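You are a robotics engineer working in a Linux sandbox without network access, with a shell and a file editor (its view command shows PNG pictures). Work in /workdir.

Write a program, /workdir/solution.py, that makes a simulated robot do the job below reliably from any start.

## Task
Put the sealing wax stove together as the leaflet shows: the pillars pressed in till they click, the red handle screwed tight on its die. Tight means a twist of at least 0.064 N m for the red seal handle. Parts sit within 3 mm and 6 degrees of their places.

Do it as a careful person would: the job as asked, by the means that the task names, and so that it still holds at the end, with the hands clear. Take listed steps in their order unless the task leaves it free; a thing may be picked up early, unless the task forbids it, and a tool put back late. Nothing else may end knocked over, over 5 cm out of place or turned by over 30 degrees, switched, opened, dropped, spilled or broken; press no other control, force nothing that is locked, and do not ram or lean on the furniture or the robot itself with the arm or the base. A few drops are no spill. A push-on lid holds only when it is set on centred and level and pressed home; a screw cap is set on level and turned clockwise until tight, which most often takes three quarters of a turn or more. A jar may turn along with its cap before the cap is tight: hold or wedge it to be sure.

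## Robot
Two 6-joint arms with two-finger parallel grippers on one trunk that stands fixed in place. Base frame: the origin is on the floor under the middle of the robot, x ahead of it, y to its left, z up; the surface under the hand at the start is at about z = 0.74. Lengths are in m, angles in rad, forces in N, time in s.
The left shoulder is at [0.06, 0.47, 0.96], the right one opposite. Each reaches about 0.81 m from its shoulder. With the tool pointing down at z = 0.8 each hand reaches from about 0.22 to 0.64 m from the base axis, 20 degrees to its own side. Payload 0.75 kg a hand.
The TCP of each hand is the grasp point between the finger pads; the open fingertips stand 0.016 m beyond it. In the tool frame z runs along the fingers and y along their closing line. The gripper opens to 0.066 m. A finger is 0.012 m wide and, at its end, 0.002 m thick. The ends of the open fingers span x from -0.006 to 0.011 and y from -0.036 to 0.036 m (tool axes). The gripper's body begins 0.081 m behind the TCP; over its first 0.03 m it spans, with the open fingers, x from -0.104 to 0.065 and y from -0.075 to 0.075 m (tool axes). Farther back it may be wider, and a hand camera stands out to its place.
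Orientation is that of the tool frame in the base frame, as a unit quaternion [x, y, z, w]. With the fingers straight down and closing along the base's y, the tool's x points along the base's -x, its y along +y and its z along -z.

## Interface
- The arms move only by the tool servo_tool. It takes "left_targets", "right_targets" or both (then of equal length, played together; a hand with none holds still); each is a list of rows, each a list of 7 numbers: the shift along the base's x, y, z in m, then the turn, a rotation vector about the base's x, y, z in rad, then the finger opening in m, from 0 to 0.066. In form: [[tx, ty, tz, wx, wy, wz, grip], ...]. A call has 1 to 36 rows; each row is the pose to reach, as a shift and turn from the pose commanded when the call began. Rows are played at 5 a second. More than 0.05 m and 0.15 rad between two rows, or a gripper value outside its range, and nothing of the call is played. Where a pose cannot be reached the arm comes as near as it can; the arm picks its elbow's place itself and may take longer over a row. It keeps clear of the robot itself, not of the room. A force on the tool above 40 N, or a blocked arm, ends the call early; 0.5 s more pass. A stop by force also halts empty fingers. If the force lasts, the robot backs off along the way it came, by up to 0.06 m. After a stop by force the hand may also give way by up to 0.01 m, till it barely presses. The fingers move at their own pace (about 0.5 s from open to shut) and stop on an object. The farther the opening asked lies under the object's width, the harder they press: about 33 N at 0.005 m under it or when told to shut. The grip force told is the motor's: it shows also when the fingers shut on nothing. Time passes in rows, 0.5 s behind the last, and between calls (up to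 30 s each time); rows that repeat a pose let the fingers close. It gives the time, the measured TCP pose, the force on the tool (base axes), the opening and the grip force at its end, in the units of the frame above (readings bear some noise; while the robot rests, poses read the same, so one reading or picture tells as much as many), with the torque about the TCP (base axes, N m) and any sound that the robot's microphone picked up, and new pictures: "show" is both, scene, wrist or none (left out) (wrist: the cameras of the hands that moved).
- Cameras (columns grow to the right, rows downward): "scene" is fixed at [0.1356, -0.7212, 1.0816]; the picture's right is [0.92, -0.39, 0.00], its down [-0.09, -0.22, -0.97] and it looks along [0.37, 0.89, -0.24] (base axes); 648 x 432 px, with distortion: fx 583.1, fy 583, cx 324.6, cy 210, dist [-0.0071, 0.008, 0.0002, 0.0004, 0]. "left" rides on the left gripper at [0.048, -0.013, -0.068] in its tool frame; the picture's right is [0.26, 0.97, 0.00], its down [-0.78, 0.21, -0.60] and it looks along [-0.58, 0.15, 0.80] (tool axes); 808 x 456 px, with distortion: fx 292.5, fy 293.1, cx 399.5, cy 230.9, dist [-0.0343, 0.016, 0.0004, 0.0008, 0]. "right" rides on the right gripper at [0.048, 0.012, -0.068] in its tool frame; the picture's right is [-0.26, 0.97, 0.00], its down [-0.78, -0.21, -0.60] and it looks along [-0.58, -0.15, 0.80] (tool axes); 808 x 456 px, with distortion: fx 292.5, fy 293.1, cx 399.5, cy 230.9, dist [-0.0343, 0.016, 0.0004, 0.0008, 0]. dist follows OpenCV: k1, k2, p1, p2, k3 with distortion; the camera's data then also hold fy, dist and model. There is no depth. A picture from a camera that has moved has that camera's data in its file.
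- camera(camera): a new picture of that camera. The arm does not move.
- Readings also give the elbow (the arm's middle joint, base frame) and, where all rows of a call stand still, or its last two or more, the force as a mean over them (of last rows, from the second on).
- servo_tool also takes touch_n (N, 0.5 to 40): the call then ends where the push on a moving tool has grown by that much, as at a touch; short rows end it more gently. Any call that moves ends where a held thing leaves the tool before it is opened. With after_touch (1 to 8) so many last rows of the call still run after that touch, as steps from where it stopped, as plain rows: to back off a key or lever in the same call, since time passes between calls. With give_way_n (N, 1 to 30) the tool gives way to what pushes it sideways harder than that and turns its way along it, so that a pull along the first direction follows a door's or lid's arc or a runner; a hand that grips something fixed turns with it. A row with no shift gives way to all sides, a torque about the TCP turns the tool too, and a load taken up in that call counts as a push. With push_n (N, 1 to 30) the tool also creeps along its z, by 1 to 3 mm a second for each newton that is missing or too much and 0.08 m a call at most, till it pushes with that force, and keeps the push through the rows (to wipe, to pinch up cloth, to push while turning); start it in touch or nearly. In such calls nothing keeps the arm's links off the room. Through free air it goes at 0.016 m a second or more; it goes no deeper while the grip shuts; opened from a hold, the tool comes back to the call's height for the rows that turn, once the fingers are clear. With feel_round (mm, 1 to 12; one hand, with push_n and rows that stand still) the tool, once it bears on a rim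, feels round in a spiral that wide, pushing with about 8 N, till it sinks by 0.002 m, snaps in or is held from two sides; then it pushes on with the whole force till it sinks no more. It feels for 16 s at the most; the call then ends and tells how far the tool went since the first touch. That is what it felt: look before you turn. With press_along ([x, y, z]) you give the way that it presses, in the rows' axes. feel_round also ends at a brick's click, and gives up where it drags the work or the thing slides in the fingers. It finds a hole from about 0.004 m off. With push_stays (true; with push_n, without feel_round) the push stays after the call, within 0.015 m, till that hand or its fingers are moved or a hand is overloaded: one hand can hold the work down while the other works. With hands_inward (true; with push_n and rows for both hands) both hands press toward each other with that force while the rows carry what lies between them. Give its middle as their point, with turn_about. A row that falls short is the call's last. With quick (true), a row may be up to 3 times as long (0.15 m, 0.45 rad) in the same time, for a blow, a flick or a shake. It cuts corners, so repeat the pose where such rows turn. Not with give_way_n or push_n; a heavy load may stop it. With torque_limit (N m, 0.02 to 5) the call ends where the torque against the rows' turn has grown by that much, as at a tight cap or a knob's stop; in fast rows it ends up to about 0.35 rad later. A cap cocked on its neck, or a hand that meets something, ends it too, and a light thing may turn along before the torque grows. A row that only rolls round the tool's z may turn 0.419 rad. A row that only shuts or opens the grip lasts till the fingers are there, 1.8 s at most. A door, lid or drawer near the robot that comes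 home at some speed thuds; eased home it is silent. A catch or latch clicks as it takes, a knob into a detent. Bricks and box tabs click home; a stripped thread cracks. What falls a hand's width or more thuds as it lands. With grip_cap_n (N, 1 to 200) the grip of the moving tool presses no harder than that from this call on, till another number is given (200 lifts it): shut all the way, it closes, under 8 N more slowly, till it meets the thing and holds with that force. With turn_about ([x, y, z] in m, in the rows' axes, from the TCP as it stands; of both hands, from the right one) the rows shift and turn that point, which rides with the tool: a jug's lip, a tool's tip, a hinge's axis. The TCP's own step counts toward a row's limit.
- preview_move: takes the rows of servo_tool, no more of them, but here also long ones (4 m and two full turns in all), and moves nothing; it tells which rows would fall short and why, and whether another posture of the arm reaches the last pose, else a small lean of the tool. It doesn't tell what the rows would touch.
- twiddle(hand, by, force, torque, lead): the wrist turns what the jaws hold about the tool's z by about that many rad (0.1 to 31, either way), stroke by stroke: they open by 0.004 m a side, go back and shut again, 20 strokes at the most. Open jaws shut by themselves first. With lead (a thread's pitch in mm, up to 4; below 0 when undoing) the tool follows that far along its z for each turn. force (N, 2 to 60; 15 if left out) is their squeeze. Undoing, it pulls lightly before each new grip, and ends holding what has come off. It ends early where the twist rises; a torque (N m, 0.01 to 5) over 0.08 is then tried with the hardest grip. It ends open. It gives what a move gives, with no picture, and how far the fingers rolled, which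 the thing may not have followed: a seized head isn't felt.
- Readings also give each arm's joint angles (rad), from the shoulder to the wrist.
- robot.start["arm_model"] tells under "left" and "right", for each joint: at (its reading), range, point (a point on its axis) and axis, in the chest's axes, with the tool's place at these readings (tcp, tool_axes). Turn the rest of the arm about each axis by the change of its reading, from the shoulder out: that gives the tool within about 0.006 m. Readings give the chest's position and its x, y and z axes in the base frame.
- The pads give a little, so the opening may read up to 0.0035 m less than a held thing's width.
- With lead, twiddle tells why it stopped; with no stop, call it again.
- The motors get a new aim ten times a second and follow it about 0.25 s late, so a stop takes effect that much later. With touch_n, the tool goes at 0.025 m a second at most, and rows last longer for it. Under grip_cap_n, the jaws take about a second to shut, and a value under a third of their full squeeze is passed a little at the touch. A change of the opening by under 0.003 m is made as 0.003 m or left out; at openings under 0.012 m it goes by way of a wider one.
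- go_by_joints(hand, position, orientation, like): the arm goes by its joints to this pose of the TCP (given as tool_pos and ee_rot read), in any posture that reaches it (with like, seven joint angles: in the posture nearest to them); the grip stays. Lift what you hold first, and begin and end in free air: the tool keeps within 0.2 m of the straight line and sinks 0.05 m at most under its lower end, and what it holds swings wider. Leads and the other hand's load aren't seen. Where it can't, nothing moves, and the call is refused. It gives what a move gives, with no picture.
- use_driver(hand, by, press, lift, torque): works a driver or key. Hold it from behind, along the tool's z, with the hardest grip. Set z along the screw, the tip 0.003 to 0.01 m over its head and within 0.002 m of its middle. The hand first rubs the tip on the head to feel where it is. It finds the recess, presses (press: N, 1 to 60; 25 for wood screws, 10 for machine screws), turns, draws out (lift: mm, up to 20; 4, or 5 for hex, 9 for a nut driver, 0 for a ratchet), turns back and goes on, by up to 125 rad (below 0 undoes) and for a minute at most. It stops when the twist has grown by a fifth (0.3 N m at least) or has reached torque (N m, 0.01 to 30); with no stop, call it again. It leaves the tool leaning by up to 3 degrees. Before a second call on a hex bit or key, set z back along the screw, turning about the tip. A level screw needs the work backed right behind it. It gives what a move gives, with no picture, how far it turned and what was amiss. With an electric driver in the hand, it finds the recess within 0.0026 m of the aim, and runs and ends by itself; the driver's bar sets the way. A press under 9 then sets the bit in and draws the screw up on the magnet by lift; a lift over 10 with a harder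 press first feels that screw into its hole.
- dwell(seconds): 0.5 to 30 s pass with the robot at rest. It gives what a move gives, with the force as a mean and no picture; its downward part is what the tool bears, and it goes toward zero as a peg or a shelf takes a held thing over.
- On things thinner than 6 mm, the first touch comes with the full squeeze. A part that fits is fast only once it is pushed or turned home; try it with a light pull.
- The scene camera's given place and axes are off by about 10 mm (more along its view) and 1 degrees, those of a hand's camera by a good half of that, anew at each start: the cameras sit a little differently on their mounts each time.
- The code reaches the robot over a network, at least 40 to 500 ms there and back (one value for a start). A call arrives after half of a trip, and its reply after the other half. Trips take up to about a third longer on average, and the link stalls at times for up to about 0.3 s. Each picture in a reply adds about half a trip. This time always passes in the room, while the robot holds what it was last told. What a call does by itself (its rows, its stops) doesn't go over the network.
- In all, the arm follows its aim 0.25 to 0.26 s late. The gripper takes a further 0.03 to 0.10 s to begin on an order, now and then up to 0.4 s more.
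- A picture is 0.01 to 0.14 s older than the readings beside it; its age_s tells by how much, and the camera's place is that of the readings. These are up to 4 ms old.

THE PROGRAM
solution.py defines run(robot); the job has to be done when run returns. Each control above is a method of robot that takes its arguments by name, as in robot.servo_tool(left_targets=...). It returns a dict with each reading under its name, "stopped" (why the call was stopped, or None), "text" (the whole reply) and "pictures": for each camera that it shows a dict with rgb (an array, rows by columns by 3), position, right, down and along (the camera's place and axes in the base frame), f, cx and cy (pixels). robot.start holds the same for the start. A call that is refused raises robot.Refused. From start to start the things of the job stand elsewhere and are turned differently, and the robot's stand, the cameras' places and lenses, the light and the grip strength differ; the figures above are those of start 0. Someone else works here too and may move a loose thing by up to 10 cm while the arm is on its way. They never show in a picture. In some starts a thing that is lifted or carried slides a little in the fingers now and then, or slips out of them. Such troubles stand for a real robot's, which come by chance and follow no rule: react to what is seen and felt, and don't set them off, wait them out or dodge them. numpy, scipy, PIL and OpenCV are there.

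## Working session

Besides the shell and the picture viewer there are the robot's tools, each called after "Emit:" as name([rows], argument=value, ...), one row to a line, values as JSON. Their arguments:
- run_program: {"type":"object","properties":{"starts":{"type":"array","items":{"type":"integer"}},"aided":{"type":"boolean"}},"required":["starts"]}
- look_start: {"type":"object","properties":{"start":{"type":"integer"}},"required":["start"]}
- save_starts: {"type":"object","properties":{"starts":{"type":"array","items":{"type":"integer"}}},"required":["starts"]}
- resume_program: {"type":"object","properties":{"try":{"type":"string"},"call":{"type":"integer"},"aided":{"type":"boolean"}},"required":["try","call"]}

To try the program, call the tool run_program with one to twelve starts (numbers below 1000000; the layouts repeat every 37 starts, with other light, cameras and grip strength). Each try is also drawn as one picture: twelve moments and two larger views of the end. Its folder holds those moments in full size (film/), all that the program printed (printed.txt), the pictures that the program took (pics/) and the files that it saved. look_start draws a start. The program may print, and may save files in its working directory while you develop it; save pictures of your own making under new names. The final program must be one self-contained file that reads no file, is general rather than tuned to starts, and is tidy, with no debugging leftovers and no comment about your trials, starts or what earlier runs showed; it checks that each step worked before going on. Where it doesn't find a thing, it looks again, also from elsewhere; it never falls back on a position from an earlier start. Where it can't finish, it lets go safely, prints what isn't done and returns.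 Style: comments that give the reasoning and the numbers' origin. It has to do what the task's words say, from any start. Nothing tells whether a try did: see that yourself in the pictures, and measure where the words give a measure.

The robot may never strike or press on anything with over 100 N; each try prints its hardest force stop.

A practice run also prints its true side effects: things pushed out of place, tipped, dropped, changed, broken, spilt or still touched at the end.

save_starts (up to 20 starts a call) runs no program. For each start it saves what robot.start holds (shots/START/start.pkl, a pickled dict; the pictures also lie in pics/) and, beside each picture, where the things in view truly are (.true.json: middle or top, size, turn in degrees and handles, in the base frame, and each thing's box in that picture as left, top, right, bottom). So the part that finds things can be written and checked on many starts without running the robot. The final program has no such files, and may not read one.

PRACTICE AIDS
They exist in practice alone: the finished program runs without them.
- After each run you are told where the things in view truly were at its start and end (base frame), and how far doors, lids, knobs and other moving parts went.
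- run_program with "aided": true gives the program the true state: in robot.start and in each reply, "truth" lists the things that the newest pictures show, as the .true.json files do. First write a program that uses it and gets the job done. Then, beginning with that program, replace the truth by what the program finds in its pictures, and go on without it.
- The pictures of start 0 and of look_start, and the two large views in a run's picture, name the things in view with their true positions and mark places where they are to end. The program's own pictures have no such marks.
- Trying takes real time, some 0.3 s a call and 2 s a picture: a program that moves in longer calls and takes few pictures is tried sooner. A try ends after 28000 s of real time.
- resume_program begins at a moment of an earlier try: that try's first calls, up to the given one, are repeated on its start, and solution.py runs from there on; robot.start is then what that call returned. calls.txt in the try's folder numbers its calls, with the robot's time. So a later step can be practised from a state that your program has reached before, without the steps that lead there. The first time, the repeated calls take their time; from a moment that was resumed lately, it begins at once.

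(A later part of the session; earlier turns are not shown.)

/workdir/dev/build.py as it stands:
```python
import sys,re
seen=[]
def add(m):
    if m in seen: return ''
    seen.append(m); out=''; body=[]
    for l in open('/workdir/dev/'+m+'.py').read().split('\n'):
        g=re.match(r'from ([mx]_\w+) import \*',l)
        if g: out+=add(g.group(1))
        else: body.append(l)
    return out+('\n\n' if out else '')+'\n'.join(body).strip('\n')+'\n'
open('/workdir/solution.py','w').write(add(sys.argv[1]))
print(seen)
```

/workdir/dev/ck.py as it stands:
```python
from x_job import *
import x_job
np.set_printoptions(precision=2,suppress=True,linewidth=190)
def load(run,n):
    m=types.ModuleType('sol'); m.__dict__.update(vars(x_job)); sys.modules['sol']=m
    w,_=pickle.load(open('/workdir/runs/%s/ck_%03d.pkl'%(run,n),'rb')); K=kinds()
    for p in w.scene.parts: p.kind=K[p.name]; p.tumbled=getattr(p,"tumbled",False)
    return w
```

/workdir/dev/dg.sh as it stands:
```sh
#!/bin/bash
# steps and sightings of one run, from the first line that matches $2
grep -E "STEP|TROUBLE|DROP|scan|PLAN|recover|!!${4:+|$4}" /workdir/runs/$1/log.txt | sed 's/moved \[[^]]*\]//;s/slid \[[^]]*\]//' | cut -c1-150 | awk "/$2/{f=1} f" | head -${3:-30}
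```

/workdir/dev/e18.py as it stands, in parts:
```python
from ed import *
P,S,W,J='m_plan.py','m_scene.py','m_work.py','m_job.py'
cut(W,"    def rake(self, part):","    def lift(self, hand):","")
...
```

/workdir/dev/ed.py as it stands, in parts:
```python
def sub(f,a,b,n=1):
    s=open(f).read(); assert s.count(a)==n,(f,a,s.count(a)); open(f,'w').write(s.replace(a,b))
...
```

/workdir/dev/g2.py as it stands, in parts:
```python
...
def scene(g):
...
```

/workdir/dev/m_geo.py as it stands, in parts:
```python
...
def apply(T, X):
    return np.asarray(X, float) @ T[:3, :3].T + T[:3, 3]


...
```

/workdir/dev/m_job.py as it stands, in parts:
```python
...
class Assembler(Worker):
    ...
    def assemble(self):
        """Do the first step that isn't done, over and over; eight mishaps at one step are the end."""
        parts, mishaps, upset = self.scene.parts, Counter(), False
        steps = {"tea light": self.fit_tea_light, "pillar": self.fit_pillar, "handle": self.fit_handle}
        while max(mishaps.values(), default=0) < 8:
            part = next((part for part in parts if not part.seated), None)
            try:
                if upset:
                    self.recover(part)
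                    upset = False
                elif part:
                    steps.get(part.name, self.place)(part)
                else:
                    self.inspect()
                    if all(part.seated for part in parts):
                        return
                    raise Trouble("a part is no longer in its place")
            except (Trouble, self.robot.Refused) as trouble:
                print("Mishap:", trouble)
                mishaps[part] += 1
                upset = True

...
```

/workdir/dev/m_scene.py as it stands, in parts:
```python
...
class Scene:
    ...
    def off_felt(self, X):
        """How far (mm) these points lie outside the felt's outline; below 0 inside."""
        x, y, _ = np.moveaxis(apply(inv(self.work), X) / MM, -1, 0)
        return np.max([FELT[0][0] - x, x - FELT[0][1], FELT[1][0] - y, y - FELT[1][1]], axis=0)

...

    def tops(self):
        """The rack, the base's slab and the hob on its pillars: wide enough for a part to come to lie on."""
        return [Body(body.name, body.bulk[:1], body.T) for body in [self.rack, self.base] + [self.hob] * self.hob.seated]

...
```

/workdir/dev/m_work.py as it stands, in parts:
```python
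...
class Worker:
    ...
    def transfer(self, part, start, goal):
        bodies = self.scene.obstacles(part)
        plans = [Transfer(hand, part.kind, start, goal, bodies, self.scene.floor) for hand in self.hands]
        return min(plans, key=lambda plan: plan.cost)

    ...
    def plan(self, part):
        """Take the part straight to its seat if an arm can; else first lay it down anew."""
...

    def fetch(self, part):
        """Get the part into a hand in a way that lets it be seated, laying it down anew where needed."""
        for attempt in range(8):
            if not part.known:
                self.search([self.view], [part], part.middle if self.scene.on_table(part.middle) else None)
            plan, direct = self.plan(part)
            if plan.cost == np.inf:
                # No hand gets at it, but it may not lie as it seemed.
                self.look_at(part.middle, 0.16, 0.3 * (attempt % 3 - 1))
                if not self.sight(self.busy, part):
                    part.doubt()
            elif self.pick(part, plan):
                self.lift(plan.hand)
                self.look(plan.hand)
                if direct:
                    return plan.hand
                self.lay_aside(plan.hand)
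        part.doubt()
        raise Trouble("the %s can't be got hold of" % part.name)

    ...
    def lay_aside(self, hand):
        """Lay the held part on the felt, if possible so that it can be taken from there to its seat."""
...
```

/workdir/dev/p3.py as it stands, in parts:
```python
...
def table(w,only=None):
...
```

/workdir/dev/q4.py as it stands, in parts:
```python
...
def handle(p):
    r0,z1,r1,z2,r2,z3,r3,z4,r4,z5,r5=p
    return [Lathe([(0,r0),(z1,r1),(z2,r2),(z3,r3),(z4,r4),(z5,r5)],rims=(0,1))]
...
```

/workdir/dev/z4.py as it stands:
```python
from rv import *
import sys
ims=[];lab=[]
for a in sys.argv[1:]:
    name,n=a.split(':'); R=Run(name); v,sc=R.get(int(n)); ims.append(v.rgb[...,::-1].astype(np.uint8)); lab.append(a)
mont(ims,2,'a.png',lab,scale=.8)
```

```bash
cd /workdir/dev; cat > e19.py <<'E'
from ed import *
P,S,W,J='m_plan.py','m_scene.py','m_work.py','m_job.py'
sub(S,'''    def tops(self):''','''    def teeters(self, handle):
        """Whether the handle lies with its bulb on the board's edge and its foot down on the table."""
        foot, bulb = self.off_felt(apply(handle.T, np.outer((0, 1), handle.kind.key)))
        return handle.known and bulb < 15 and bulb + 10 < foot > 5

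    def tops(self):''')
sub(W,'''    def fetch(self, part):
        """Get the part into a hand in a way that lets it be seated, laying it down anew where needed."""
''','''    def fetch(self, part, anyhow=False):
        """Get the part into a hand; unless anyhow, in a way that lets it be seated, laying it down anew if need be."""
''')
sub(W,'''            plan, direct = self.plan(part)
            if plan.cost''','''            plan, direct = (self.transfer(part, part.T, part.T), True) if anyhow else self.plan(part)
            if plan.cost''')
sub(J,'''                elif part:
''','''                elif self.scene.teeters(self.scene.handle) and not mishaps:
                    # Lying so, it can tip off by itself and roll out of reach, so it is laid on the felt first.
                    self.lay_aside(self.fetch(self.scene.handle, anyhow=True))
                elif part:
''')
E
python e19.py; python build.py x_job >/dev/null; cat > h5.py <<'E'
from ck import *
import glob,os
seen={}
for d in sorted(glob.glob('/workdir/runs/0[123]*_start*'))[::-1]:
    name=os.path.basename(d); s=int(name.split('start')[1])%37; cks=sorted(glob.glob(d+'/ck_*.pkl'))
    if s in seen or not cks or int(cks[0][-7:-4])>25: continue
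    try: w=load(name,int(cks[0][-7:-4]))
    except Exception as e: continue
    h=w.scene.handle; f,b=w.scene.off_felt(apply(h.T,np.outer((0,1),h.kind.key)))
    seen[s]=(round(f),round(b),'T'*bool(w.scene.teeters(h)))
print({s:v for s,v in sorted(seen.items()) if max(v[:2])>-12}, len(seen))
E
python h5.py; ./dg.sh 034_start107 "STEP spoon" 30 "STROKES|WRENCH" | cut -c1-110; grep -c TWIST ../runs/034_start107/log.txt; ./dg.sh 034_start99 "STEP pillar" 16 | cut -c1-130
```

```text
{0: (-9, 22, ''), 4: (56, 61, ''), 5: (-4, -14, ''), 6: (-4, -44, ''), 7: (-11, 23, ''), 12: (20, -30, 'T'), 14: (-38, -3, ''), 15: (-4, 32, ''), 16: (-7, 22, ''), 17: (-48, -7, ''), 18: (12, 23, ''), 19: (-15, 34, ''), 20: (-10, 30, ''), 21: (-19, 29, ''), 22: (36, 64, ''), 25: (35, 3, 'T'), 29: (-27, -2, ''), 30: (45, -3, 'T'), 32: (44, -3, 'T'), 33: (-33, -8, ''), 34: (18, -28, 'T'), 35: (-9, -4, '')} 36
163 --- STEP spoon t 196.3
163 PLAN spoon right 2.3 aside lean 35 side -5 spare 9
166 PLAN spoon right 3.1 aside lean 11 side 11 spare 9
169 PLAN spoon right 3.7 aside lean 25 side -7 spare 9
172 PLAN spoon right 4.4 aside lean 31 side 11 spare 9
188 PLAN spoon left 1.1 aside lean 5 side -2 spare 9
206 PLAN spoon left 2.9 direct lean 45 side 3 spare 9
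216 TROUBLE the spoon can't be set as it sits in the fingers
216 --- recover
227 --- STEP spoon t 350.6
227 PLAN spoon left 2.2 direct lean 50 side 1 spare 9
246 --- STEP die t 379.8
246 PLAN die right 4.1 direct lean 40 side -2 spare 9
268 --- STEP handle t 425.7
268 PLAN handle right 4.5 aside lean 80 side -25 spare 4
270 PLAN handle right 4.8 aside lean 80 side 25 spare 4
273 PLAN handle right 5.9 aside lean 100 side -25 spare 4
276 PLAN handle right 5.3 aside lean 100 side 25 spare 4
279 PLAN handle right 5.6 aside lean 80 side -25 spare 4
282 PLAN handle right 5.8 aside lean 80 side 25 spare 4
285 PLAN handle right 9.1 direct lean 60 side -32 spare 4
309 STROKES right 45 lean 45
495 WRENCH False 0.15 0.21 0.15 0.13 0.08 0.08 0.01 -0.03 0.05 -0.01
506 WRENCH True 0.14 0.18
30
30 --- STEP pillar t 50.2
30 PLAN pillar left 0.0 direct lean 20 side 0 spare 9
38 TROUBLE the pillar slipped out of the fingers
38 --- recover
42 --- STEP pillar t 64.3
42 scan 11.2s pillar 1.08  d0.24 [ 33. -68.  31.]; pillar 1.05  d0.23 [ 24. -61.  43.]; pillar 1.02  d0.24 [ 33. -68.  31.]; pilla
44 scan 8.2s pillar 0.96  d0.15 [-42. -61.  26.]; pillar 0.95  d0.30 [186.  20.   0.]
46 scan 11.9s pillar 1.47  d0.28 [-207. -204.   10.]; pillar 1.46  d0.27 [-202. -195.   20.]; pillar 0.95  d0.41 [-205. -346.   -1
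48 scan 7.1s pillar 1.53 OK d0.22 [-13. 211.  41.]
48 PLAN pillar left 0.1 direct lean 20 side 1 spare 9
56 TROUBLE the pillar slipped out of the fingers
56 --- recover
60 --- STEP pillar t 122.0
60 scan 16.0s pillar 1.08  d0.24 [ 32. -68.  32.]; pillar 1.00  d0.24 [ 32. -68.  31.]; pillar 1.00  d0.22 [ 24. -57.  43.]; pilla
62 scan 8.8s pillar 0.93  d0.15 [-39. -60.  27.]; pillar 0.82  d0.35 [-111. -307.   28.]
64 scan 7.0s pillar 0.92  d0.37 [ 191. -121.    8.]; pillar 0.85  d0.38 [ 199. -128.    4.]
```

```bash
cd /workdir/dev; sed -i 's/return handle.known and bulb < 15 and bulb + 10 < foot > 5/return handle.known and abs(bulb) < 15 and foot > bulb + 10/' m_scene.py; grep -E "^(3[5-8]|4[6-9]|5[3-6]) " ../runs/034_start99/log.txt | grep -v look | cut -c1-165; ./dg.sh 034_start99 "^64 " 12 "sight" | cut -c1-130; python z4.py 034_start99:46 034_start99:48
```

```text
35 move l t57 off [-0.4  1.2 -0.5  0.1  0.  -0.1] F [-3.1, 1.4, -2.3] g30.0 q [-0.5  0.5  1.8 -0.   0.4  0. ]
36    sight pillar True 0.89 moved [-0.3  0.1  0.3 -0.  -0.2 -0. ] at [-10. 210.  33.] t0 true [-10. 210.  33.] t0 y90.0
37 grip l t58 off [-0.2 -0.7  0.4 -0.2  0.2 -0. ] F [0.9, -0.1, 0.6] g10.6 q [-0.5  0.5  1.8 -0.   0.4  0. ]
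38 move l t60 off [-0.2 -0.1  0.1 -0.  -0.2 -0.4] F [0.8, -0.8, -8.1] g4.8 q [-0.5  0.5  1.8 -0.   0.5  0. ]
38 TROUBLE the pillar slipped out of the fingers
38 --- recover
46 scan 11.9s pillar 1.47  d0.28 [-207. -204.   10.]; pillar 1.46  d0.27 [-202. -195.   20.]; pillar 0.95  d0.41 [-205. -346.   -1.]; pillar 0.89  d0.37 [-197. -308.
47 move l t101 off [-0.1 -0.1  1.  -0.1 -0.1 -0.1] F [-0.9, 1.3, -2.4] g65.8 q [-0.5  0.4  1.5  0.   1.3 -0.1]
48 scan 7.1s pillar 1.53 OK d0.22 [-13. 211.  41.]
48 PLAN pillar left 0.1 direct lean 20 side 1 spare 9
49 move l t111 off [ 1.1  0.5  0.4  0.1 -0.1  0.2] F [4.6, -1.7, 0.5] g29.8 q [-0.5  0.3  1.9 -0.1  0.6  0.2]
53 move l t115 off [-0.3  2.   0.4  0.2 -0.1 -0. ] F [-1.3, 0.7, -1.2] g29.8 q [-0.5  0.5  1.8 -0.1  0.4  0.2]
54    sight pillar True 0.89 moved [-0.1  0.1  0.3  0.  -0.1 -0. ] at [-10. 210.  33.] t0 true [-10. 211.  33.] t0 y103.0
55 grip l t117 off [ 0.1 -0.4  0.2 -0.3 -0.  -0. ] F [-3.2, 1.8, 1.2] g10.6 q [-0.5  0.5  1.8 -0.1  0.4  0.2]
56 move l t118 off [-0.8  0.  -0.6  0.   0.  -0.1] F [0.6, -0.8, -8.6] g4.8 q [-0.5  0.5  1.8 -0.1  0.5  0.2]
56 TROUBLE the pillar slipped out of the fingers
56 --- recover
64 scan 7.0s pillar 0.92  d0.37 [ 191. -121.    8.]; pillar 0.85  d0.38 [ 199. -128.    4.]
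66 scan 4.6s pillar 1.53 OK d0.22 [-13. 211.  41.]
66 PLAN pillar left 0.1 direct lean 20 side 1 spare 9
68    sight pillar True 0.76  at [-13. 212.  37.] t2 true [-10. 210.  33.] t0 y100.0
70    sight pillar True 0.87  at [-10. 210.  33.] t0 true [-10. 210.  33.] t0 y100.0
72    sight pillar True 0.90  at [-10. 210.  33.] t0 true [-10. 210.  33.] t0 y100.0
84    sight pillar True 0.75  at [20. 30. 42.] t0 miss [-0.   0.3  1.4] 0.2 true [21. 29. 41.] t0 y91.0
89    !! snap None 
92 --- STEP pillar t 195.1
92 PLAN pillar left 0.1 direct lean 15 side 0 spare 9
94    sight pillar True 0.85  at [-79. 210.  33.] t1 true [-80. 210.  33.] t0 y90.0
96    sight pillar True 0.87  at [-80. 210.  33.] t0 true [-80. 210.  33.] t0 y90.0
```

View /workdir/v/a.png

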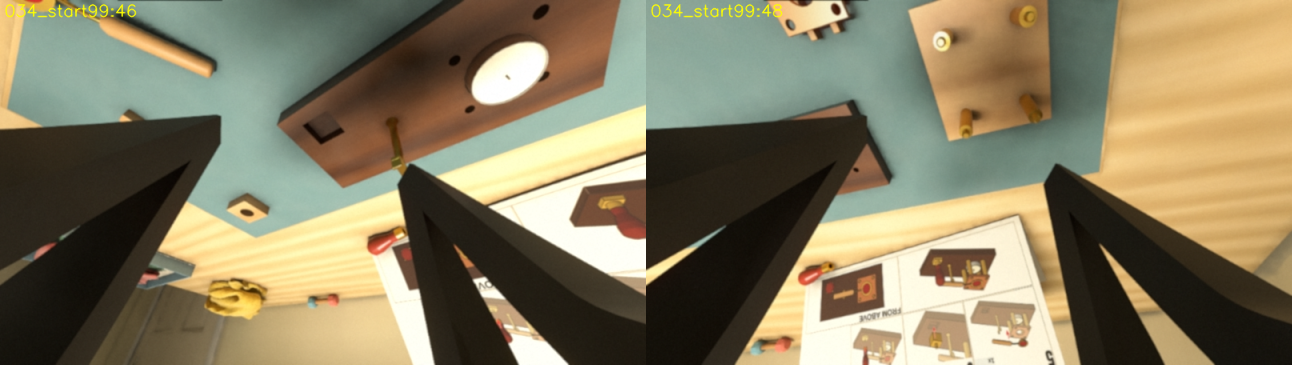

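```bash
cd /workdir/dev; python build.py x_drop >/dev/null
```

```text
(no output)
```

Emit:
run_program(starts=[136,141,143,135,39,42,46,52], aided=true)

```text
start 136: the program ran to its end; ended at 23 s after 17 calls; force stops 0; side effects: none; picture: runs/035_start136/film.png
truly, at the start (base frame, m): tea light middle [0.458, 0.374, 0.757], turned -32.0 degrees; copper hob plate middle [0.365, 0.14, 0.761], turned -90.0 degrees; wax melting spoon middle [0.341, -0.107, 0.754], turned 23.0 degrees; square brass seal die middle [0.438, -0.262, 0.76], turned -87.0 degrees; brass pillar middle [0.425, 0.24, 0.78], turned 90.0 degrees; brass pillar middle [0.425, 0.3, 0.78], turned 90.0 degrees; brass pillar middle [0.495, 0.24, 0.78], turned 90.0 degrees; brass pillar middle [0.495, 0.3, 0.78], turned 90.0 degrees; red seal handle middle [0.624, -0.076, 0.757], turned 50.0 degrees; wax project board middle [0.455, 0.05, 0.75], turned -90.0 degrees; walnut stove base middle [0.505, 0.03, 0.784], turned -90.0 degrees
truly, at the end (base frame, m): tea light middle [0.458, 0.374, 0.757], turned -32.0 degrees; copper hob plate middle [0.365, 0.14, 0.761], turned -90.0 degrees; wax melting spoon middle [0.341, -0.107, 0.754], turned 23.0 degrees; square brass seal die middle [0.438, -0.262, 0.76], turned -87.0 degrees; brass pillar middle [0.425, 0.24, 0.78], turned 90.0 degrees; brass pillar middle [0.425, 0.3, 0.78], turned 90.0 degrees; brass pillar middle [0.495, 0.24, 0.78], turned 90.0 degrees; brass pillar middle [0.495, 0.3, 0.78], turned 90.0 degrees; red seal handle middle [0.624, -0.076, 0.757], turned 50.0 degrees; walnut stove base middle [0.505, 0.03, 0.784], turned -90.0 degrees; wax project board middle [0.455, 0.05, 0.75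], turned -90.0 degrees
Giving up: the left hand's camera doesn't find the project board
Not done: nothing is assembled.

start 141: the program ran to its end; ended at 1313 s after 559 calls; force stops 0; side effects: none; picture: runs/035_start141/film.png
truly, at the start (base frame, m): tea light middle [0.492, 0.351, 0.757], turned -52.0 degrees; copper hob plate middle [0.365, 0.14, 0.761], turned -90.0 degrees; wax melting spoon middle [0.506, -0.281, 0.754], turned 175.0 degrees; square brass seal die middle [0.446, -0.177, 0.76], turned -31.0 degrees; brass pillar middle [0.425, 0.24, 0.78], turned 90.0 degrees; brass pillar middle [0.425, 0.3, 0.78], turned 90.0 degrees; brass pillar middle [0.495, 0.24, 0.78], turned 90.0 degrees; brass pillar middle [0.495, 0.3, 0.78], turned 90.0 degrees; red seal handle middle [0.623, -0.103, 0.757], turned 2.0 degrees; walnut stove base middle [0.505, 0.03, 0.784], turned -90.0 degrees; wax project board middle [0.455, 0.05, 0.75], turned -90.0 degrees
truly, at the end (base frame, m): tea light middle [0.503, 0.081, 0.765], turned -27.0 degrees; copper hob plate middle [0.503, 0.081, 0.812], turned -90.0 degrees; wax melting spoon middle [0.504, 0.036, 0.814], turned -89.0 degrees; square brass seal die middle [0.479, -0.039, 0.768], turned -93.0 degrees; brass pillar middle [0.524, 0.102, 0.787], turned -146.0 degrees; brass pillar middle [0.482, 0.102, 0.787], turned 76.0 degrees; brass pillar middle [0.524, 0.06, 0.787], turned 105.0 degrees; brass pillar middle [0.482, 0.06, 0.787], turned -48.0 degrees; red seal handle middle [0.479, -0.039, 0.807], turned -157.0 degrees; wax project board middle [0.455, 0.05, 0.75], turned -90.0 degrees
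Mishap: the tea light slipped out of the fingers
Mishap: the tea light can't be got hold of
Mishap: the pillar slipped out of the fingers
Mishap: a pillar didn't click
Mishap: the pillar slipped out of the fingers
Mishap: the pillar can't be got hold of
Mishap: the hob slipped out of the fingers
Mishap: the die slipped out of the fingers
The stove is assembled.

start 143: the program ran to its end; ended at 716 s after 400 calls; force stops 0; side effects: none; picture: runs/035_start143/film.png
truly, at the start (base frame, m): tea light middle [0.38, 0.016, 0.757], turned -163.0 degrees; copper hob plate middle [0.365, 0.14, 0.761], turned -90.0 degrees; wax melting spoon middle [0.37, -0.163, 0.758], turned -43.0 degrees; square brass seal die middle [0.536, -0.25, 0.76], turned -134.0 degrees; brass pillar middle [0.425, 0.24, 0.78], turned 90.0 degrees; brass pillar middle [0.425, 0.3, 0.78], turned 90.0 degrees; brass pillar middle [0.495, 0.24, 0.78], turned 90.0 degrees; brass pillar middle [0.495, 0.3, 0.78], turned 90.0 degrees; red seal handle middle [0.622, -0.039, 0.757], turned 4.0 degrees; wax project board middle [0.455, 0.05, 0.75], turned -90.0 degrees; walnut stove base middle [0.505, 0.03, 0.784], turned -90.0 degrees
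truly, at the end (base frame, m): tea light middle [0.504, 0.081, 0.765], turned -154.0 degrees; copper hob plate middle [0.503, 0.082, 0.812], turned -89.0 degrees; wax melting spoon middle [0.503, 0.038, 0.814], turned -90.0 degrees; square brass seal die middle [0.479, -0.039, 0.768], turned 87.0 degrees; brass pillar middle [0.482, 0.103, 0.787], turned 70.0 degrees; brass pillar middle [0.524, 0.061, 0.787], turned 63.0 degrees; brass pillar middle [0.482, 0.061, 0.787], turned 60.0 degrees; red seal handle middle [0.479, -0.039, 0.807], turned 28.0 degrees; wax project board middle [0.455, 0.05, 0.75], turned -90.0 degrees
Mishap: the handle slipped out of the fingers
Mishap: the hob slipped out of the fingers
Mishap: the spoon slipped out of the fingers
Mishap: the die slipped out of the fingers
The stove is assembled.

start 135: the program ran to its end; ended at 844 s after 442 calls; force stops 0; side effects: none; picture: runs/035_start135/film.png
truly, at the start (base frame, m): tea light middle [0.28, 0.277, 0.754], turned -78.0 degrees; copper hob plate middle [0.365, 0.14, 0.761], turned -90.0 degrees; wax melting spoon middle [0.31, -0.107, 0.75], turned 10.0 degrees; square brass seal die middle [0.384, -0.003, 0.76], turned 91.0 degrees; brass pillar middle [0.425, 0.24, 0.78], turned 90.0 degrees; brass pillar middle [0.425, 0.3, 0.78], turned 90.0 degrees; brass pillar middle [0.495, 0.24, 0.78], turned 90.0 degrees; brass pillar middle [0.495, 0.3, 0.78], turned 90.0 degrees; red seal handle middle [0.616, -0.134, 0.757], turned -25.0 degrees; wax project board middle [0.455, 0.05, 0.75], turned -90.0 degrees; walnut stove base middle [0.505, 0.03, 0.784], turned -90.0 degrees
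truly, at the end (base frame, m): tea light middle [0.503, 0.081, 0.765], turned 32.0 degrees; copper hob plate middle [0.502, 0.082, 0.812], turned -89.0 degrees; wax melting spoon middle [0.503, 0.036, 0.814], turned -90.0 degrees; square brass seal die middle [0.479, -0.039, 0.768], turned -3.0 degrees; brass pillar middle [0.524, 0.103, 0.787], turned 106.0 degrees; brass pillar middle [0.482, 0.102, 0.787], turned 105.0 degrees; brass pillar middle [0.524, 0.061, 0.787], turned 105.0 degrees; brass pillar middle [0.482, 0.06, 0.787], turned 90.0 degrees; red seal handle middle [0.479, -0.039, 0.807], turned -105.0 degrees; wax project board middle [0.455, 0.05, 0.75], turned -90.0 degrees
Mishap: the handle slipped out of the fingers
Mishap: the tea light slipped out of the fingers
Mishap: the tea light can't be got hold of
Mishap: the hob slipped out of the fingers
Mishap: the spoon slipped out of the fingers
The stove is assembled.

start 39: the program ran to its end; ended at 710 s after 444 calls; force stops 0; side effects: none; picture: runs/035_start39/film.png
truly, at the start (base frame, m): tea light middle [0.334, 0.283, 0.757], turned -111.0 degrees; copper hob plate middle [0.365, 0.14, 0.761], turned -90.0 degrees; wax melting spoon middle [0.387, -0.244, 0.754], turned 64.0 degrees; square brass seal die middle [0.474, -0.199, 0.76], turned -25.0 degrees; brass pillar middle [0.425, 0.24, 0.78], turned 90.0 degrees; brass pillar middle [0.425, 0.3, 0.78], turned 90.0 degrees; brass pillar middle [0.495, 0.24, 0.78], turned 90.0 degrees; brass pillar middle [0.495, 0.3, 0.78], turned 90.0 degrees; red seal handle middle [0.386, -0.019, 0.759], turned 67.0 degrees; wax project board middle [0.455, 0.05, 0.75], turned -90.0 degrees; walnut stove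 base middle [0.505, 0.03, 0.784], turned -90.0 degrees; wax stove leaflet middle [0.765, 0.159, 0.873], turned -97.0 degrees
truly, at the end (base frame, m): tea light middle [0.504, 0.081, 0.765], turned -122.0 degrees; copper hob plate middle [0.504, 0.081, 0.812], turned 0.0 degrees; wax melting spoon middle [0.504, 0.036, 0.814], turned -90.0 degrees; square brass seal die middle [0.479, -0.039, 0.768], turned -93.0 degrees; brass pillar middle [0.525, 0.102, 0.787], turned 75.0 degrees; brass pillar middle [0.483, 0.102, 0.787], turned 75.0 degrees; brass pillar middle [0.525, 0.06, 0.787], turned 76.0 degrees; brass pillar middle [0.483, 0.06, 0.787], turned 75.0 degrees; red seal handle middle [0.479, -0.039, 0.807], turned 69.0 degrees; wax project board middle [0.454, 0.05, 0.75], turned -90.0 degrees
Mishap: the tea light slipped out of the fingers
Mishap: the hob slipped out of the fingers
Mishap: the spoon slipped out of the fingers
Mishap: the spoon can't be set as it sits in the fingers
Mishap: the die slipped out of the fingers
Mishap: the handle slipped out of the fingers
The stove is assembled.

start 42: the program ran to its end; ended at 1133 s after 500 calls; force stops 1, the hardest at 40 N; side effects: none; picture: runs/035_start42/film.png
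truly, at the start (base frame, m): tea light middle [0.301, 0.262, 0.757], turned -123.0 degrees; copper hob plate middle [0.365, 0.14, 0.761], turned -90.0 degrees; wax melting spoon middle [0.335, -0.137, 0.754], turned -40.0 degrees; square brass seal die middle [0.393, -0.042, 0.76], turned 50.0 degrees; brass pillar middle [0.425, 0.24, 0.78], turned 90.0 degrees; brass pillar middle [0.425, 0.3, 0.78], turned 90.0 degrees; brass pillar middle [0.495, 0.24, 0.78], turned 90.0 degrees; brass pillar middle [0.495, 0.3, 0.78], turned 90.0 degrees; red seal handle middle [0.602, -0.126, 0.759], turned 149.0 degrees; walnut stove base middle [0.505, 0.03, 0.784], turned -90.0 degrees; wax project board middle [0.455, 0.05, 0.75], turned -90.0 degrees
truly, at the end (base frame, m): tea light middle [0.503, 0.08, 0.765], turned -130.0 degrees; copper hob plate middle [0.504, 0.081, 0.812], turned -90.0 degrees; wax melting spoon middle [0.504, 0.037, 0.814], turned -90.0 degrees; square brass seal die middle [0.479, -0.039, 0.768], turned -3.0 degrees; brass pillar middle [0.525, 0.102, 0.787], turned 150.0 degrees; brass pillar middle [0.483, 0.102, 0.787], turned 76.0 degrees; brass pillar middle [0.525, 0.06, 0.787], turned 72.0 degrees; brass pillar middle [0.483, 0.06, 0.787], turned 60.0 degrees; red seal handle middle [0.479, -0.039, 0.807], turned -158.0 degrees; wax project board middle [0.455, 0.05, 0.75], turned -90.0 degrees
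Mishap: the tea light slipped out of the fingers
Mishap: the tea light can't be got hold of
Mishap: the pillar slipped out of the fingers
Mishap: a pillar didn't click
Mishap: a pillar didn't click
Mishap: the handle slipped out of the fingers
The stove is assembled.

start 46: the program ran to its end; ended at 1069 s after 509 calls; force stops 1, the hardest at 50 N; side effects: none; picture: runs/035_start46/film.png
truly, at the start (base frame, m): tea light middle [0.319, 0.067, 0.757], turned -113.0 degrees; copper hob plate middle [0.365, 0.14, 0.761], turned -90.0 degrees; wax melting spoon middle [0.316, -0.097, 0.754], turned 69.0 degrees; square brass seal die middle [0.601, -0.27, 0.76], turned 108.0 degrees; brass pillar middle [0.425, 0.24, 0.78], turned 90.0 degrees; brass pillar middle [0.425, 0.3, 0.78], turned 90.0 degrees; brass pillar middle [0.495, 0.24, 0.78], turned 90.0 degrees; brass pillar middle [0.495, 0.3, 0.78], turned 90.0 degrees; red seal handle middle [0.422, -0.155, 0.759], turned -60.0 degrees; walnut stove base middle [0.505, 0.03, 0.784], turned -90.0 degrees; wax project board middle [0.455, 0.05, 0.75], turned -90.0 degrees
truly, at the end (base frame, m): tea light middle [0.505, 0.08, 0.765], turned -109.0 degrees; copper hob plate middle [0.505, 0.08, 0.812], turned -90.0 degrees; wax melting spoon middle [0.505, 0.036, 0.814], turned -90.0 degrees; square brass seal die middle [0.479, -0.04, 0.768], turned 86.0 degrees; brass pillar middle [0.526, 0.101, 0.787], turned 114.0 degrees; brass pillar middle [0.484, 0.101, 0.787], turned 90.0 degrees; brass pillar middle [0.526, 0.059, 0.787], turned -133.0 degrees; brass pillar middle [0.484, 0.059, 0.787], turned 90.0 degrees; red seal handle middle [0.479, -0.04, 0.807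], turned -38.0 degrees; wax project board middle [0.455, 0.05, 0.75], turned -90.0 degrees; keepsake box middle [0.465, -0.685, 0.755], turned -90.0 degrees
Mishap: the tea light slipped out of the fingers
Mishap: the tea light can't be got hold of
Mishap: the pillar slipped out of the fingers
Mishap: a pillar didn't click
Mishap: the spoon slipped out of the fingers
Mishap: the die slipped out of the fingers
Mishap: the handle slipped out of the fingers
The stove is assembled.

start 52: the program ran to its end; ended at 976 s after 516 calls; force stops 1, the hardest at 46 N; side effects: none; picture: runs/035_start52/film.png
truly, at the start (base frame, m): tea light middle [0.32, 0.031, 0.757], turned 145.0 degrees; copper hob plate middle [0.365, 0.14, 0.761], turned -90.0 degrees; wax melting spoon middle [0.314, -0.165, 0.75], turned -34.0 degrees; square brass seal die middle [0.442, -0.175, 0.76], turned 32.0 degrees; brass pillar middle [0.425, 0.24, 0.78], turned 90.0 degrees; brass pillar middle [0.425, 0.3, 0.78], turned 90.0 degrees; brass pillar middle [0.495, 0.24, 0.78], turned 90.0 degrees; brass pillar middle [0.495, 0.3, 0.78], turned 90.0 degrees; red seal handle middle [0.63, -0.228, 0.755], turned 26.0 degrees; wax project board middle [0.455, 0.05, 0.75], turned -90.0 degrees; walnut stove base middle [0.505, 0.03, 0.784], turned -90.0 degrees
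truly, at the end (base frame, m): copper hob plate middle [0.504, 0.08, 0.812], turned -90.0 degrees; wax melting spoon middle [0.503, 0.034, 0.814], turned -90.0 degrees; square brass seal die middle [0.479, -0.039, 0.768], turned -4.0 degrees; brass pillar middle [0.526, 0.101, 0.787], turned 74.0 degrees; brass pillar middle [0.484, 0.102, 0.787], turned 75.0 degrees; brass pillar middle [0.526, 0.059, 0.787], turned -86.0 degrees; brass pillar middle [0.484, 0.06, 0.787], turned 90.0 degrees; red seal handle middle [0.479, -0.039, 0.807], turned -65.0 degrees; wax project board middle [0.455, 0.05, 0.75], turned -90.0 degrees
Mishap: the tea light slipped out of the fingers
Mishap: the pillar slipped out of the fingers
Mishap: a pillar didn't click
Mishap: the hob slipped out of the fingers
Mishap: the spoon slipped out of the fingers
Mishap: the die slipped out of the fingers
Mishap: the handle slipped out of the fingers
The stove is assembled.
```

```bash
cd /workdir/dev; cat m_find.py; grep -n "def find_mount" -A42 m_fit.py m_kin.py m_view.py m_model.py | cut -d- -f3- ; ls ../runs/035_start136/pics/*.png | xargs -n1 basename | tr '\n' ' '; python - <<'E'
import cv2,glob,numpy as np
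fs=sorted(glob.glob('/workdir/runs/035_start136/pics/*.png'))[3:]
ims=[cv2.resize(cv2.imread(f),(530,300)) for f in fs][:6]
while len(ims)<6: ims.append(ims[0]*0)
cv2.imwrite('/workdir/v/a.png',np.vstack([np.hstack(ims[:3]),np.hstack(ims[3:6])]))
E
```

```text
from m_arm import *
# ---------------------------------------------------------- finding things

def tints(view):
    """Per pixel: the logs of green over red and of blue over red, and the brightness."""
    log = np.log(cv2.GaussianBlur(view.rgb, (0, 0), 1.0) + 8)
    return log[..., 1] - log[..., 0], log[..., 2] - log[..., 0], view.smooth.max(2)


def evolve(score, sigma, rounds=9, count=1200):
    """The vector that scores best, sought by drawing ever closer round the best twentieth."""
    rng, mean, cov = np.random.default_rng(0), np.zeros(len(sigma)), np.diag(np.square(sigma))
    for _ in range(rounds):
        draws = rng.multivariate_normal(mean, cov, count)
        best = draws[np.argsort(-score(draws))[:count // 20]]
        mean, cov = best.mean(0), 1.5 * np.cov(best.T) + 1e-3 * cov
    return best[0]


def sampled(view, picture, step=12):
    """Sight lines through a grid of pixels that show the room, and the picture's values there."""
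    uv = np.stack(np.meshgrid(np.arange(6, view.width, step), np.arange(6, view.height, step)), -1).reshape(-1, 2)
    uv = uv[view.shows(uv)]
    return view.rays(uv), picture[uv[:, 1], uv[:, 0]]


def camera_over_board(view, guess):
    """Where this camera is in the work frame, or None; guess is the work frame's rough pose.

    The felt is the only large patch that is greener than red (by 13 to 25 %; the
    table, the floor and paper are not).  Its outline gives the pose roughly, edges finely.
    """
    green, _, bright = tints(view)
    rays, felt = sampled(view, (green > 0.06) & (bright > 35))
    (x0, x1), (y0, y1) = np.multiply(FELT, MM)
    sigma, eye = np.array([0.07, 0.07, 0.006, 2.5 * DEG, 2.5 * DEG, 8 * DEG]), view.eye - guess[:3, 3]

    def placed(d):
        return (eye + d[..., :3]), Rotation.from_rotvec(d[..., 3:]).as_matrix()

    def score(d):
        at, R = placed(d)
        r = R.astype(np.float32) @ rays.T.astype(np.float32)
        x, y = (at[:, k, None] - at[:, 2:] * r[:, k] / np.minimum(r[:, 2], -1e-3) for k in (0, 1))
        inside = (x > x0) & (x < x1) & (y > y0) & (y < y1)
        # Things lie on the felt, so other colours within it count only half against a pose.
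        return inside @ np.where(felt, 1, -0.5) - ((d / sigma) ** 2).sum(1)

    if felt.sum() < 30:
        return None
    at, R = placed(evolve(score, sigma))
    told, view.T = view.T, pose(at, R @ view.T[:3, :3])
    bodies, cov, pivot = fixtures(), spread(8, 1.2), np.zeros(3)
    blockers = bodies + [Body("base", base_shape())]

    def sample(v):
        return visible_edges(v, bodies, blockers)

    coarse = view.T
    fit = best_fit([view], sample, view, likely_poses([view], sample, view, cov, pivot, 3), 9 * cov, (12, 6, 3, 2), pivot)
    found, view.T = view.T, told
    view.debug = fit, change(coarse, found, pivot)
    return found if fit.share > 0.5 and fit.count > 100 else None


def place_board(sightings, work):
    """The level work frame that asks the least of the hands' errors; sightings are (hand, camera's pose in it)."""
    def errors(work):
        # The hands tell the heading to a degree or two; within that, the board is taken to lie square.
        square = 3 * np.tanh(rotvec(work)[2:] / (3 * DEG))
        return np.concatenate([square] + [np.linalg.solve(np.linalg.cholesky(hand.error.advance(hand.q)),
                                                          change(hand.T, work @ camera @ inv(hand.mount)))
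                                          for hand, camera in sightings])

    free = np.eye(6)[[0, 1, 2, 5]]
    for _ in range(4):
        slope = np.array([errors(nudged(work, 1e-4 * d)) - errors(work) for d in free]).T / 1e-4
        work = nudged(work, np.linalg.lstsq(slope, -errors(work), rcond=None)[0] @ free)
    return work
m_fit.py:160:def find_mount(view, told, opening):
    """Where the camera sits on the hand, from the outline of the open fingers."""
    view.T = told
    X, T = finger_edges(opening)
    uv = view.project(X[::3])
    t = unit(view.project(X[::3] + 1e-4 * T[::3]) - uv)
    normal = np.c_[-t[:, 1], t[:, 0]]
    inside = view.project(np.array([on_finger((2, 6, -3), np.sign(y), opening) for y in X[::3, 1]]))
    normal *= np.sign(((uv - inside) * normal).sum(1))[:, None]
    light = np.log(cv2.GaussianBlur(view.rgb, (0, 0), 1.5).max(2) + 15)

    def lit(uv):
        uv = uv.astype(np.float32)
        return cv2.remap(light, uv[..., 0], uv[..., 1], cv2.INTER_LINEAR, borderMode=cv2.BORDER_REPLICATE)

    # The black fingers are darker than all behind them; mounts are off by some 6 mm.
    shift = np.zeros(3)
    for span, step, gap in ((21, 1.5, 5), (2, 0.5, 2)):
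        grid = np.arange(-span, span + 0.1, step) * MM
        grid = np.stack(np.meshgrid(grid, grid, grid), -1).reshape(-1, 3) + shift
        uv = view.project(X[None, ::3] - grid[:, None])
        shift = grid[np.clip(lit(uv + gap * normal) - lit(uv - gap * normal), -0.6, 0.6).mean(1).argmax()]
    view.T = shifted(told, shift)
    fit = fit_pose([view], lambda v: (X, T), view, told, spread(6, 0.6), (6, 4, 2), told[:3, 3])
    return view.T, fit.share


def finger_mask(view, mount, opening):
    """The pixels that the hand's own fingers cover, with a margin of 4 px."""
    mask = np.zeros((view.height, view.width), np.uint8)
    rings = np.array([[(x, y, z) for x in xs for y in ys] for z, xs, ys in FINGER])
    for side in (-1, 1):
        for a, b in zip(rings, rings[1:]):
            corners = np.vstack([a, b])
            skin = corners[:, None] + np.linspace(0, 1, 8)[:, None, None, None] * (corners - corners[:, None])
            C = apply(inv(mount), on_finger(skin.reshape(-1, 3), side, opening))
            uv = view.pixels(C[(np.abs(C[:, :2]) < 2.5 * C[:, 2:]).all(1)])
            if len(uv):
                cv2.fillConvexPoly(mask, cv2.convexHull(uv.round().astype(np.int32)), 1)
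    return cv2.dilate(mask, np.ones((9, 9), np.uint8)) > 0
000_left.png 000_right.png 000_scene.png 003_right.png 004_right.png 008_left.png 009_left.png 012_left.png 013_left.png 016_left.png 017_left.png 019_left.png 020_left.png 
```

View /workdir/v/a.png

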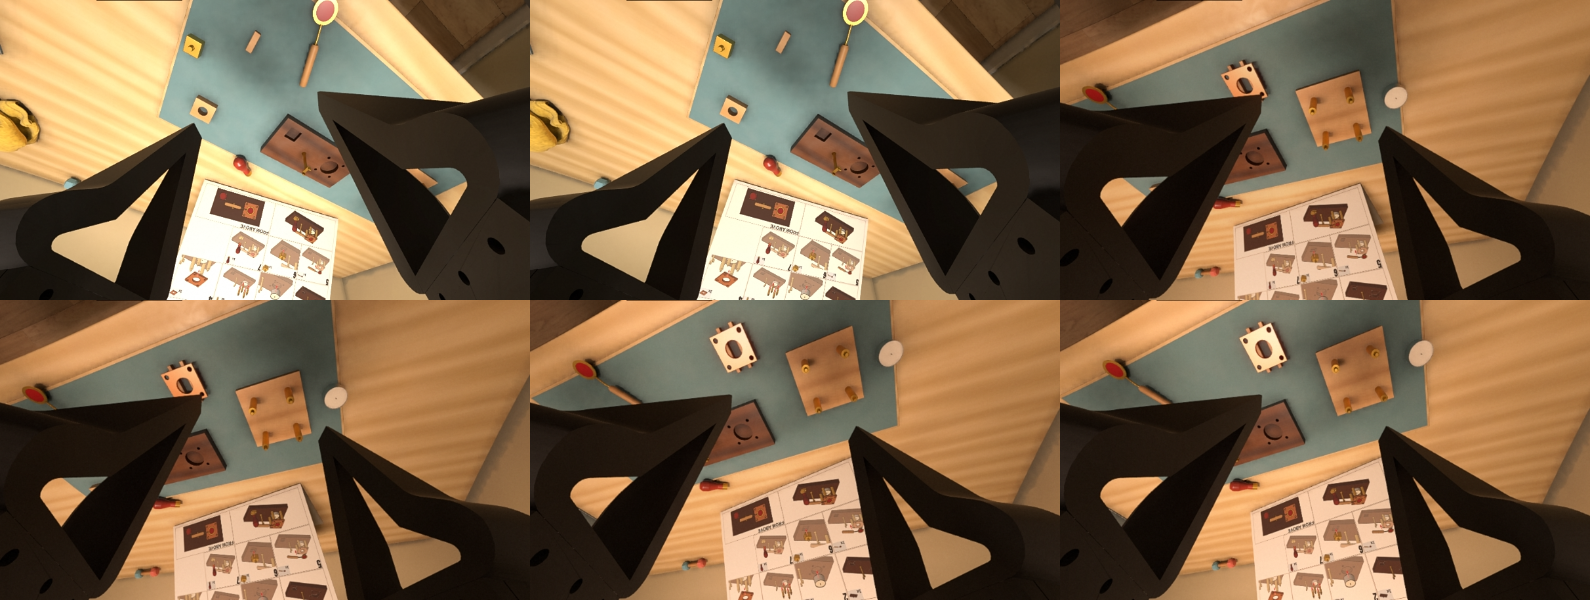

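```bash
cd /workdir/dev; ls; wc -l m_*.py; cat build.py; cat ed.py
```

```text
T4.pkl
T4b.pkl
b1.py
build.py
ck.py
dg.sh
e1.py
e10.py
e11.py
e12.py
e13.py
e14.py
e15.py
e16.py
e17.py
e18.py
e19.py
e2.py
e3.py
e4.py
e5.py
e6.py
e7.py
e8.py
e9.py
ed.py
ed1.py
f1.py
f2.py
f3.py
f4.py
f5.py
g1.py
g2.py
g3.py
g4.py
h1.py
h2.py
h3.py
h4.py
h5.py
k1.py
kin0.py
lg.py
lo.sh
m_arm.py
m_find.py
m_fit.py
m_geo.py
m_job.py
m_kin.py
m_model.py
m_plan.py
m_scene.py
m_view.py
m_work.py
o1.py
o2.py
o3.py
o4.py
o5.py
o6.py
old_work.txt
ov.py
p1.py
p2.py
p3.py
p4.py
p5.py
p6.py
pr.py
q1.py
q2.py
q3.py
q4.py
q5.py
q6.py
r_a.pkl
r_b.pkl
res.sh
rv.py
s0.py
s1.py
s2.py
s3.py
s4.py
s5.py
s6.py
s7.py
s8.py
survey.pkl
t1.py
t2.py
x1.py
x2.py
x_10.py
x_3.py
x_4.py
x_5.py
x_6.py
x_7.py
x_8.py
x_9.py
x_base.py
x_common.py
x_drop.py
x_job.py
x_res.py
x_run.py
x_tw.py
z1.py
z2.py
z3.py
z4.py
z5.py
z6.py
z7.py
z8.py
z9.py
   216 m_arm.py
    79 m_find.py
   199 m_fit.py
   313 m_geo.py
   328 m_job.py
   159 m_kin.py
   128 m_model.py
   210 m_plan.py
   282 m_scene.py
    80 m_view.py
   407 m_work.py
  2401 total
import sys,re
seen=[]
def add(m):
    if m in seen: return ''
    seen.append(m); out=''; body=[]
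    for l in open('/workdir/dev/'+m+'.py').read().split('\n'):
        g=re.match(r'from ([mx]_\w+) import \*',l)
        if g: out+=add(g.group(1))
        else: body.append(l)
    return out+('\n\n' if out else '')+'\n'.join(body).strip('\n')+'\n'
open('/workdir/solution.py','w').write(add(sys.argv[1]))
print(seen)
def sub(f,a,b,n=1):
    s=open(f).read(); assert s.count(a)==n,(f,a,s.count(a)); open(f,'w').write(s.replace(a,b))
def cut(f,a,b,new):
    s=open(f).read(); i=s.index(a); j=s.index(b,i) if b else len(s); open(f,'w').write(s[:i]+new+s[j:])
```

```bash
cd /workdir/dev; cat m_find.py
```

```text
from m_arm import *
# ---------------------------------------------------------- finding things

def tints(view):
    """Per pixel: the logs of green over red and of blue over red, and the brightness."""
    log = np.log(cv2.GaussianBlur(view.rgb, (0, 0), 1.0) + 8)
    return log[..., 1] - log[..., 0], log[..., 2] - log[..., 0], view.smooth.max(2)


def evolve(score, sigma, rounds=9, count=1200):
    """The vector that scores best, sought by drawing ever closer round the best twentieth."""
    rng, mean, cov = np.random.default_rng(0), np.zeros(len(sigma)), np.diag(np.square(sigma))
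    for _ in range(rounds):
        draws = rng.multivariate_normal(mean, cov, count)
        best = draws[np.argsort(-score(draws))[:count // 20]]
        mean, cov = best.mean(0), 1.5 * np.cov(best.T) + 1e-3 * cov
    return best[0]


def sampled(view, picture, step=12):
    """Sight lines through a grid of pixels that show the room, and the picture's values there."""
    uv = np.stack(np.meshgrid(np.arange(6, view.width, step), np.arange(6, view.height, step)), -1).reshape(-1, 2)
    uv = uv[view.shows(uv)]
    return view.rays(uv), picture[uv[:, 1], uv[:, 0]]


def camera_over_board(view, guess):
    """Where this camera is in the work frame, or None; guess is the work frame's rough pose.

    The felt is the only large patch that is greener than red (by 13 to 25 %; the
    table, the floor and paper are not).  Its outline gives the pose roughly, edges finely.
    """
    green, _, bright = tints(view)
    rays, felt = sampled(view, (green > 0.06) & (bright > 35))
    (x0, x1), (y0, y1) = np.multiply(FELT, MM)
    sigma, eye = np.array([0.07, 0.07, 0.006, 2.5 * DEG, 2.5 * DEG, 8 * DEG]), view.eye - guess[:3, 3]

    def placed(d):
        return (eye + d[..., :3]), Rotation.from_rotvec(d[..., 3:]).as_matrix()

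    def score(d):
        at, R = placed(d)
        r = R.astype(np.float32) @ rays.T.astype(np.float32)
        x, y = (at[:, k, None] - at[:, 2:] * r[:, k] / np.minimum(r[:, 2], -1e-3) for k in (0, 1))
        inside = (x > x0) & (x < x1) & (y > y0) & (y < y1)
        # Things lie on the felt, so other colours within it count only half against a pose.
        return inside @ np.where(felt, 1, -0.5) - ((d / sigma) ** 2).sum(1)

    if felt.sum() < 30:
        return None
    at, R = placed(evolve(score, sigma))
    told, view.T = view.T, pose(at, R @ view.T[:3, :3])
    bodies, cov, pivot = fixtures(), spread(8, 1.2), np.zeros(3)
    blockers = bodies + [Body("base", base_shape())]

    def sample(v):
        return visible_edges(v, bodies, blockers)

    coarse = view.T
    fit = best_fit([view], sample, view, likely_poses([view], sample, view, cov, pivot, 3), 9 * cov, (12, 6, 3, 2), pivot)
    found, view.T = view.T, told
    view.debug = fit, change(coarse, found, pivot)
    return found if fit.share > 0.5 and fit.count > 100 else None


def place_board(sightings, work):
    """The level work frame that asks the least of the hands' errors; sightings are (hand, camera's pose in it)."""
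    def errors(work):
        # The hands tell the heading to a degree or two; within that, the board is taken to lie square.
        square = 3 * np.tanh(rotvec(work)[2:] / (3 * DEG))
        return np.concatenate([square] + [np.linalg.solve(np.linalg.cholesky(hand.error.advance(hand.q)),
                                                          change(hand.T, work @ camera @ inv(hand.mount)))
                                          for hand, camera in sightings])

    free = np.eye(6)[[0, 1, 2, 5]]
    for _ in range(4):
        slope = np.array([errors(nudged(work, 1e-4 * d)) - errors(work) for d in free]).T / 1e-4
        work = nudged(work, np.linalg.lstsq(slope, -errors(work), rcond=None)[0] @ free)
    return work
```

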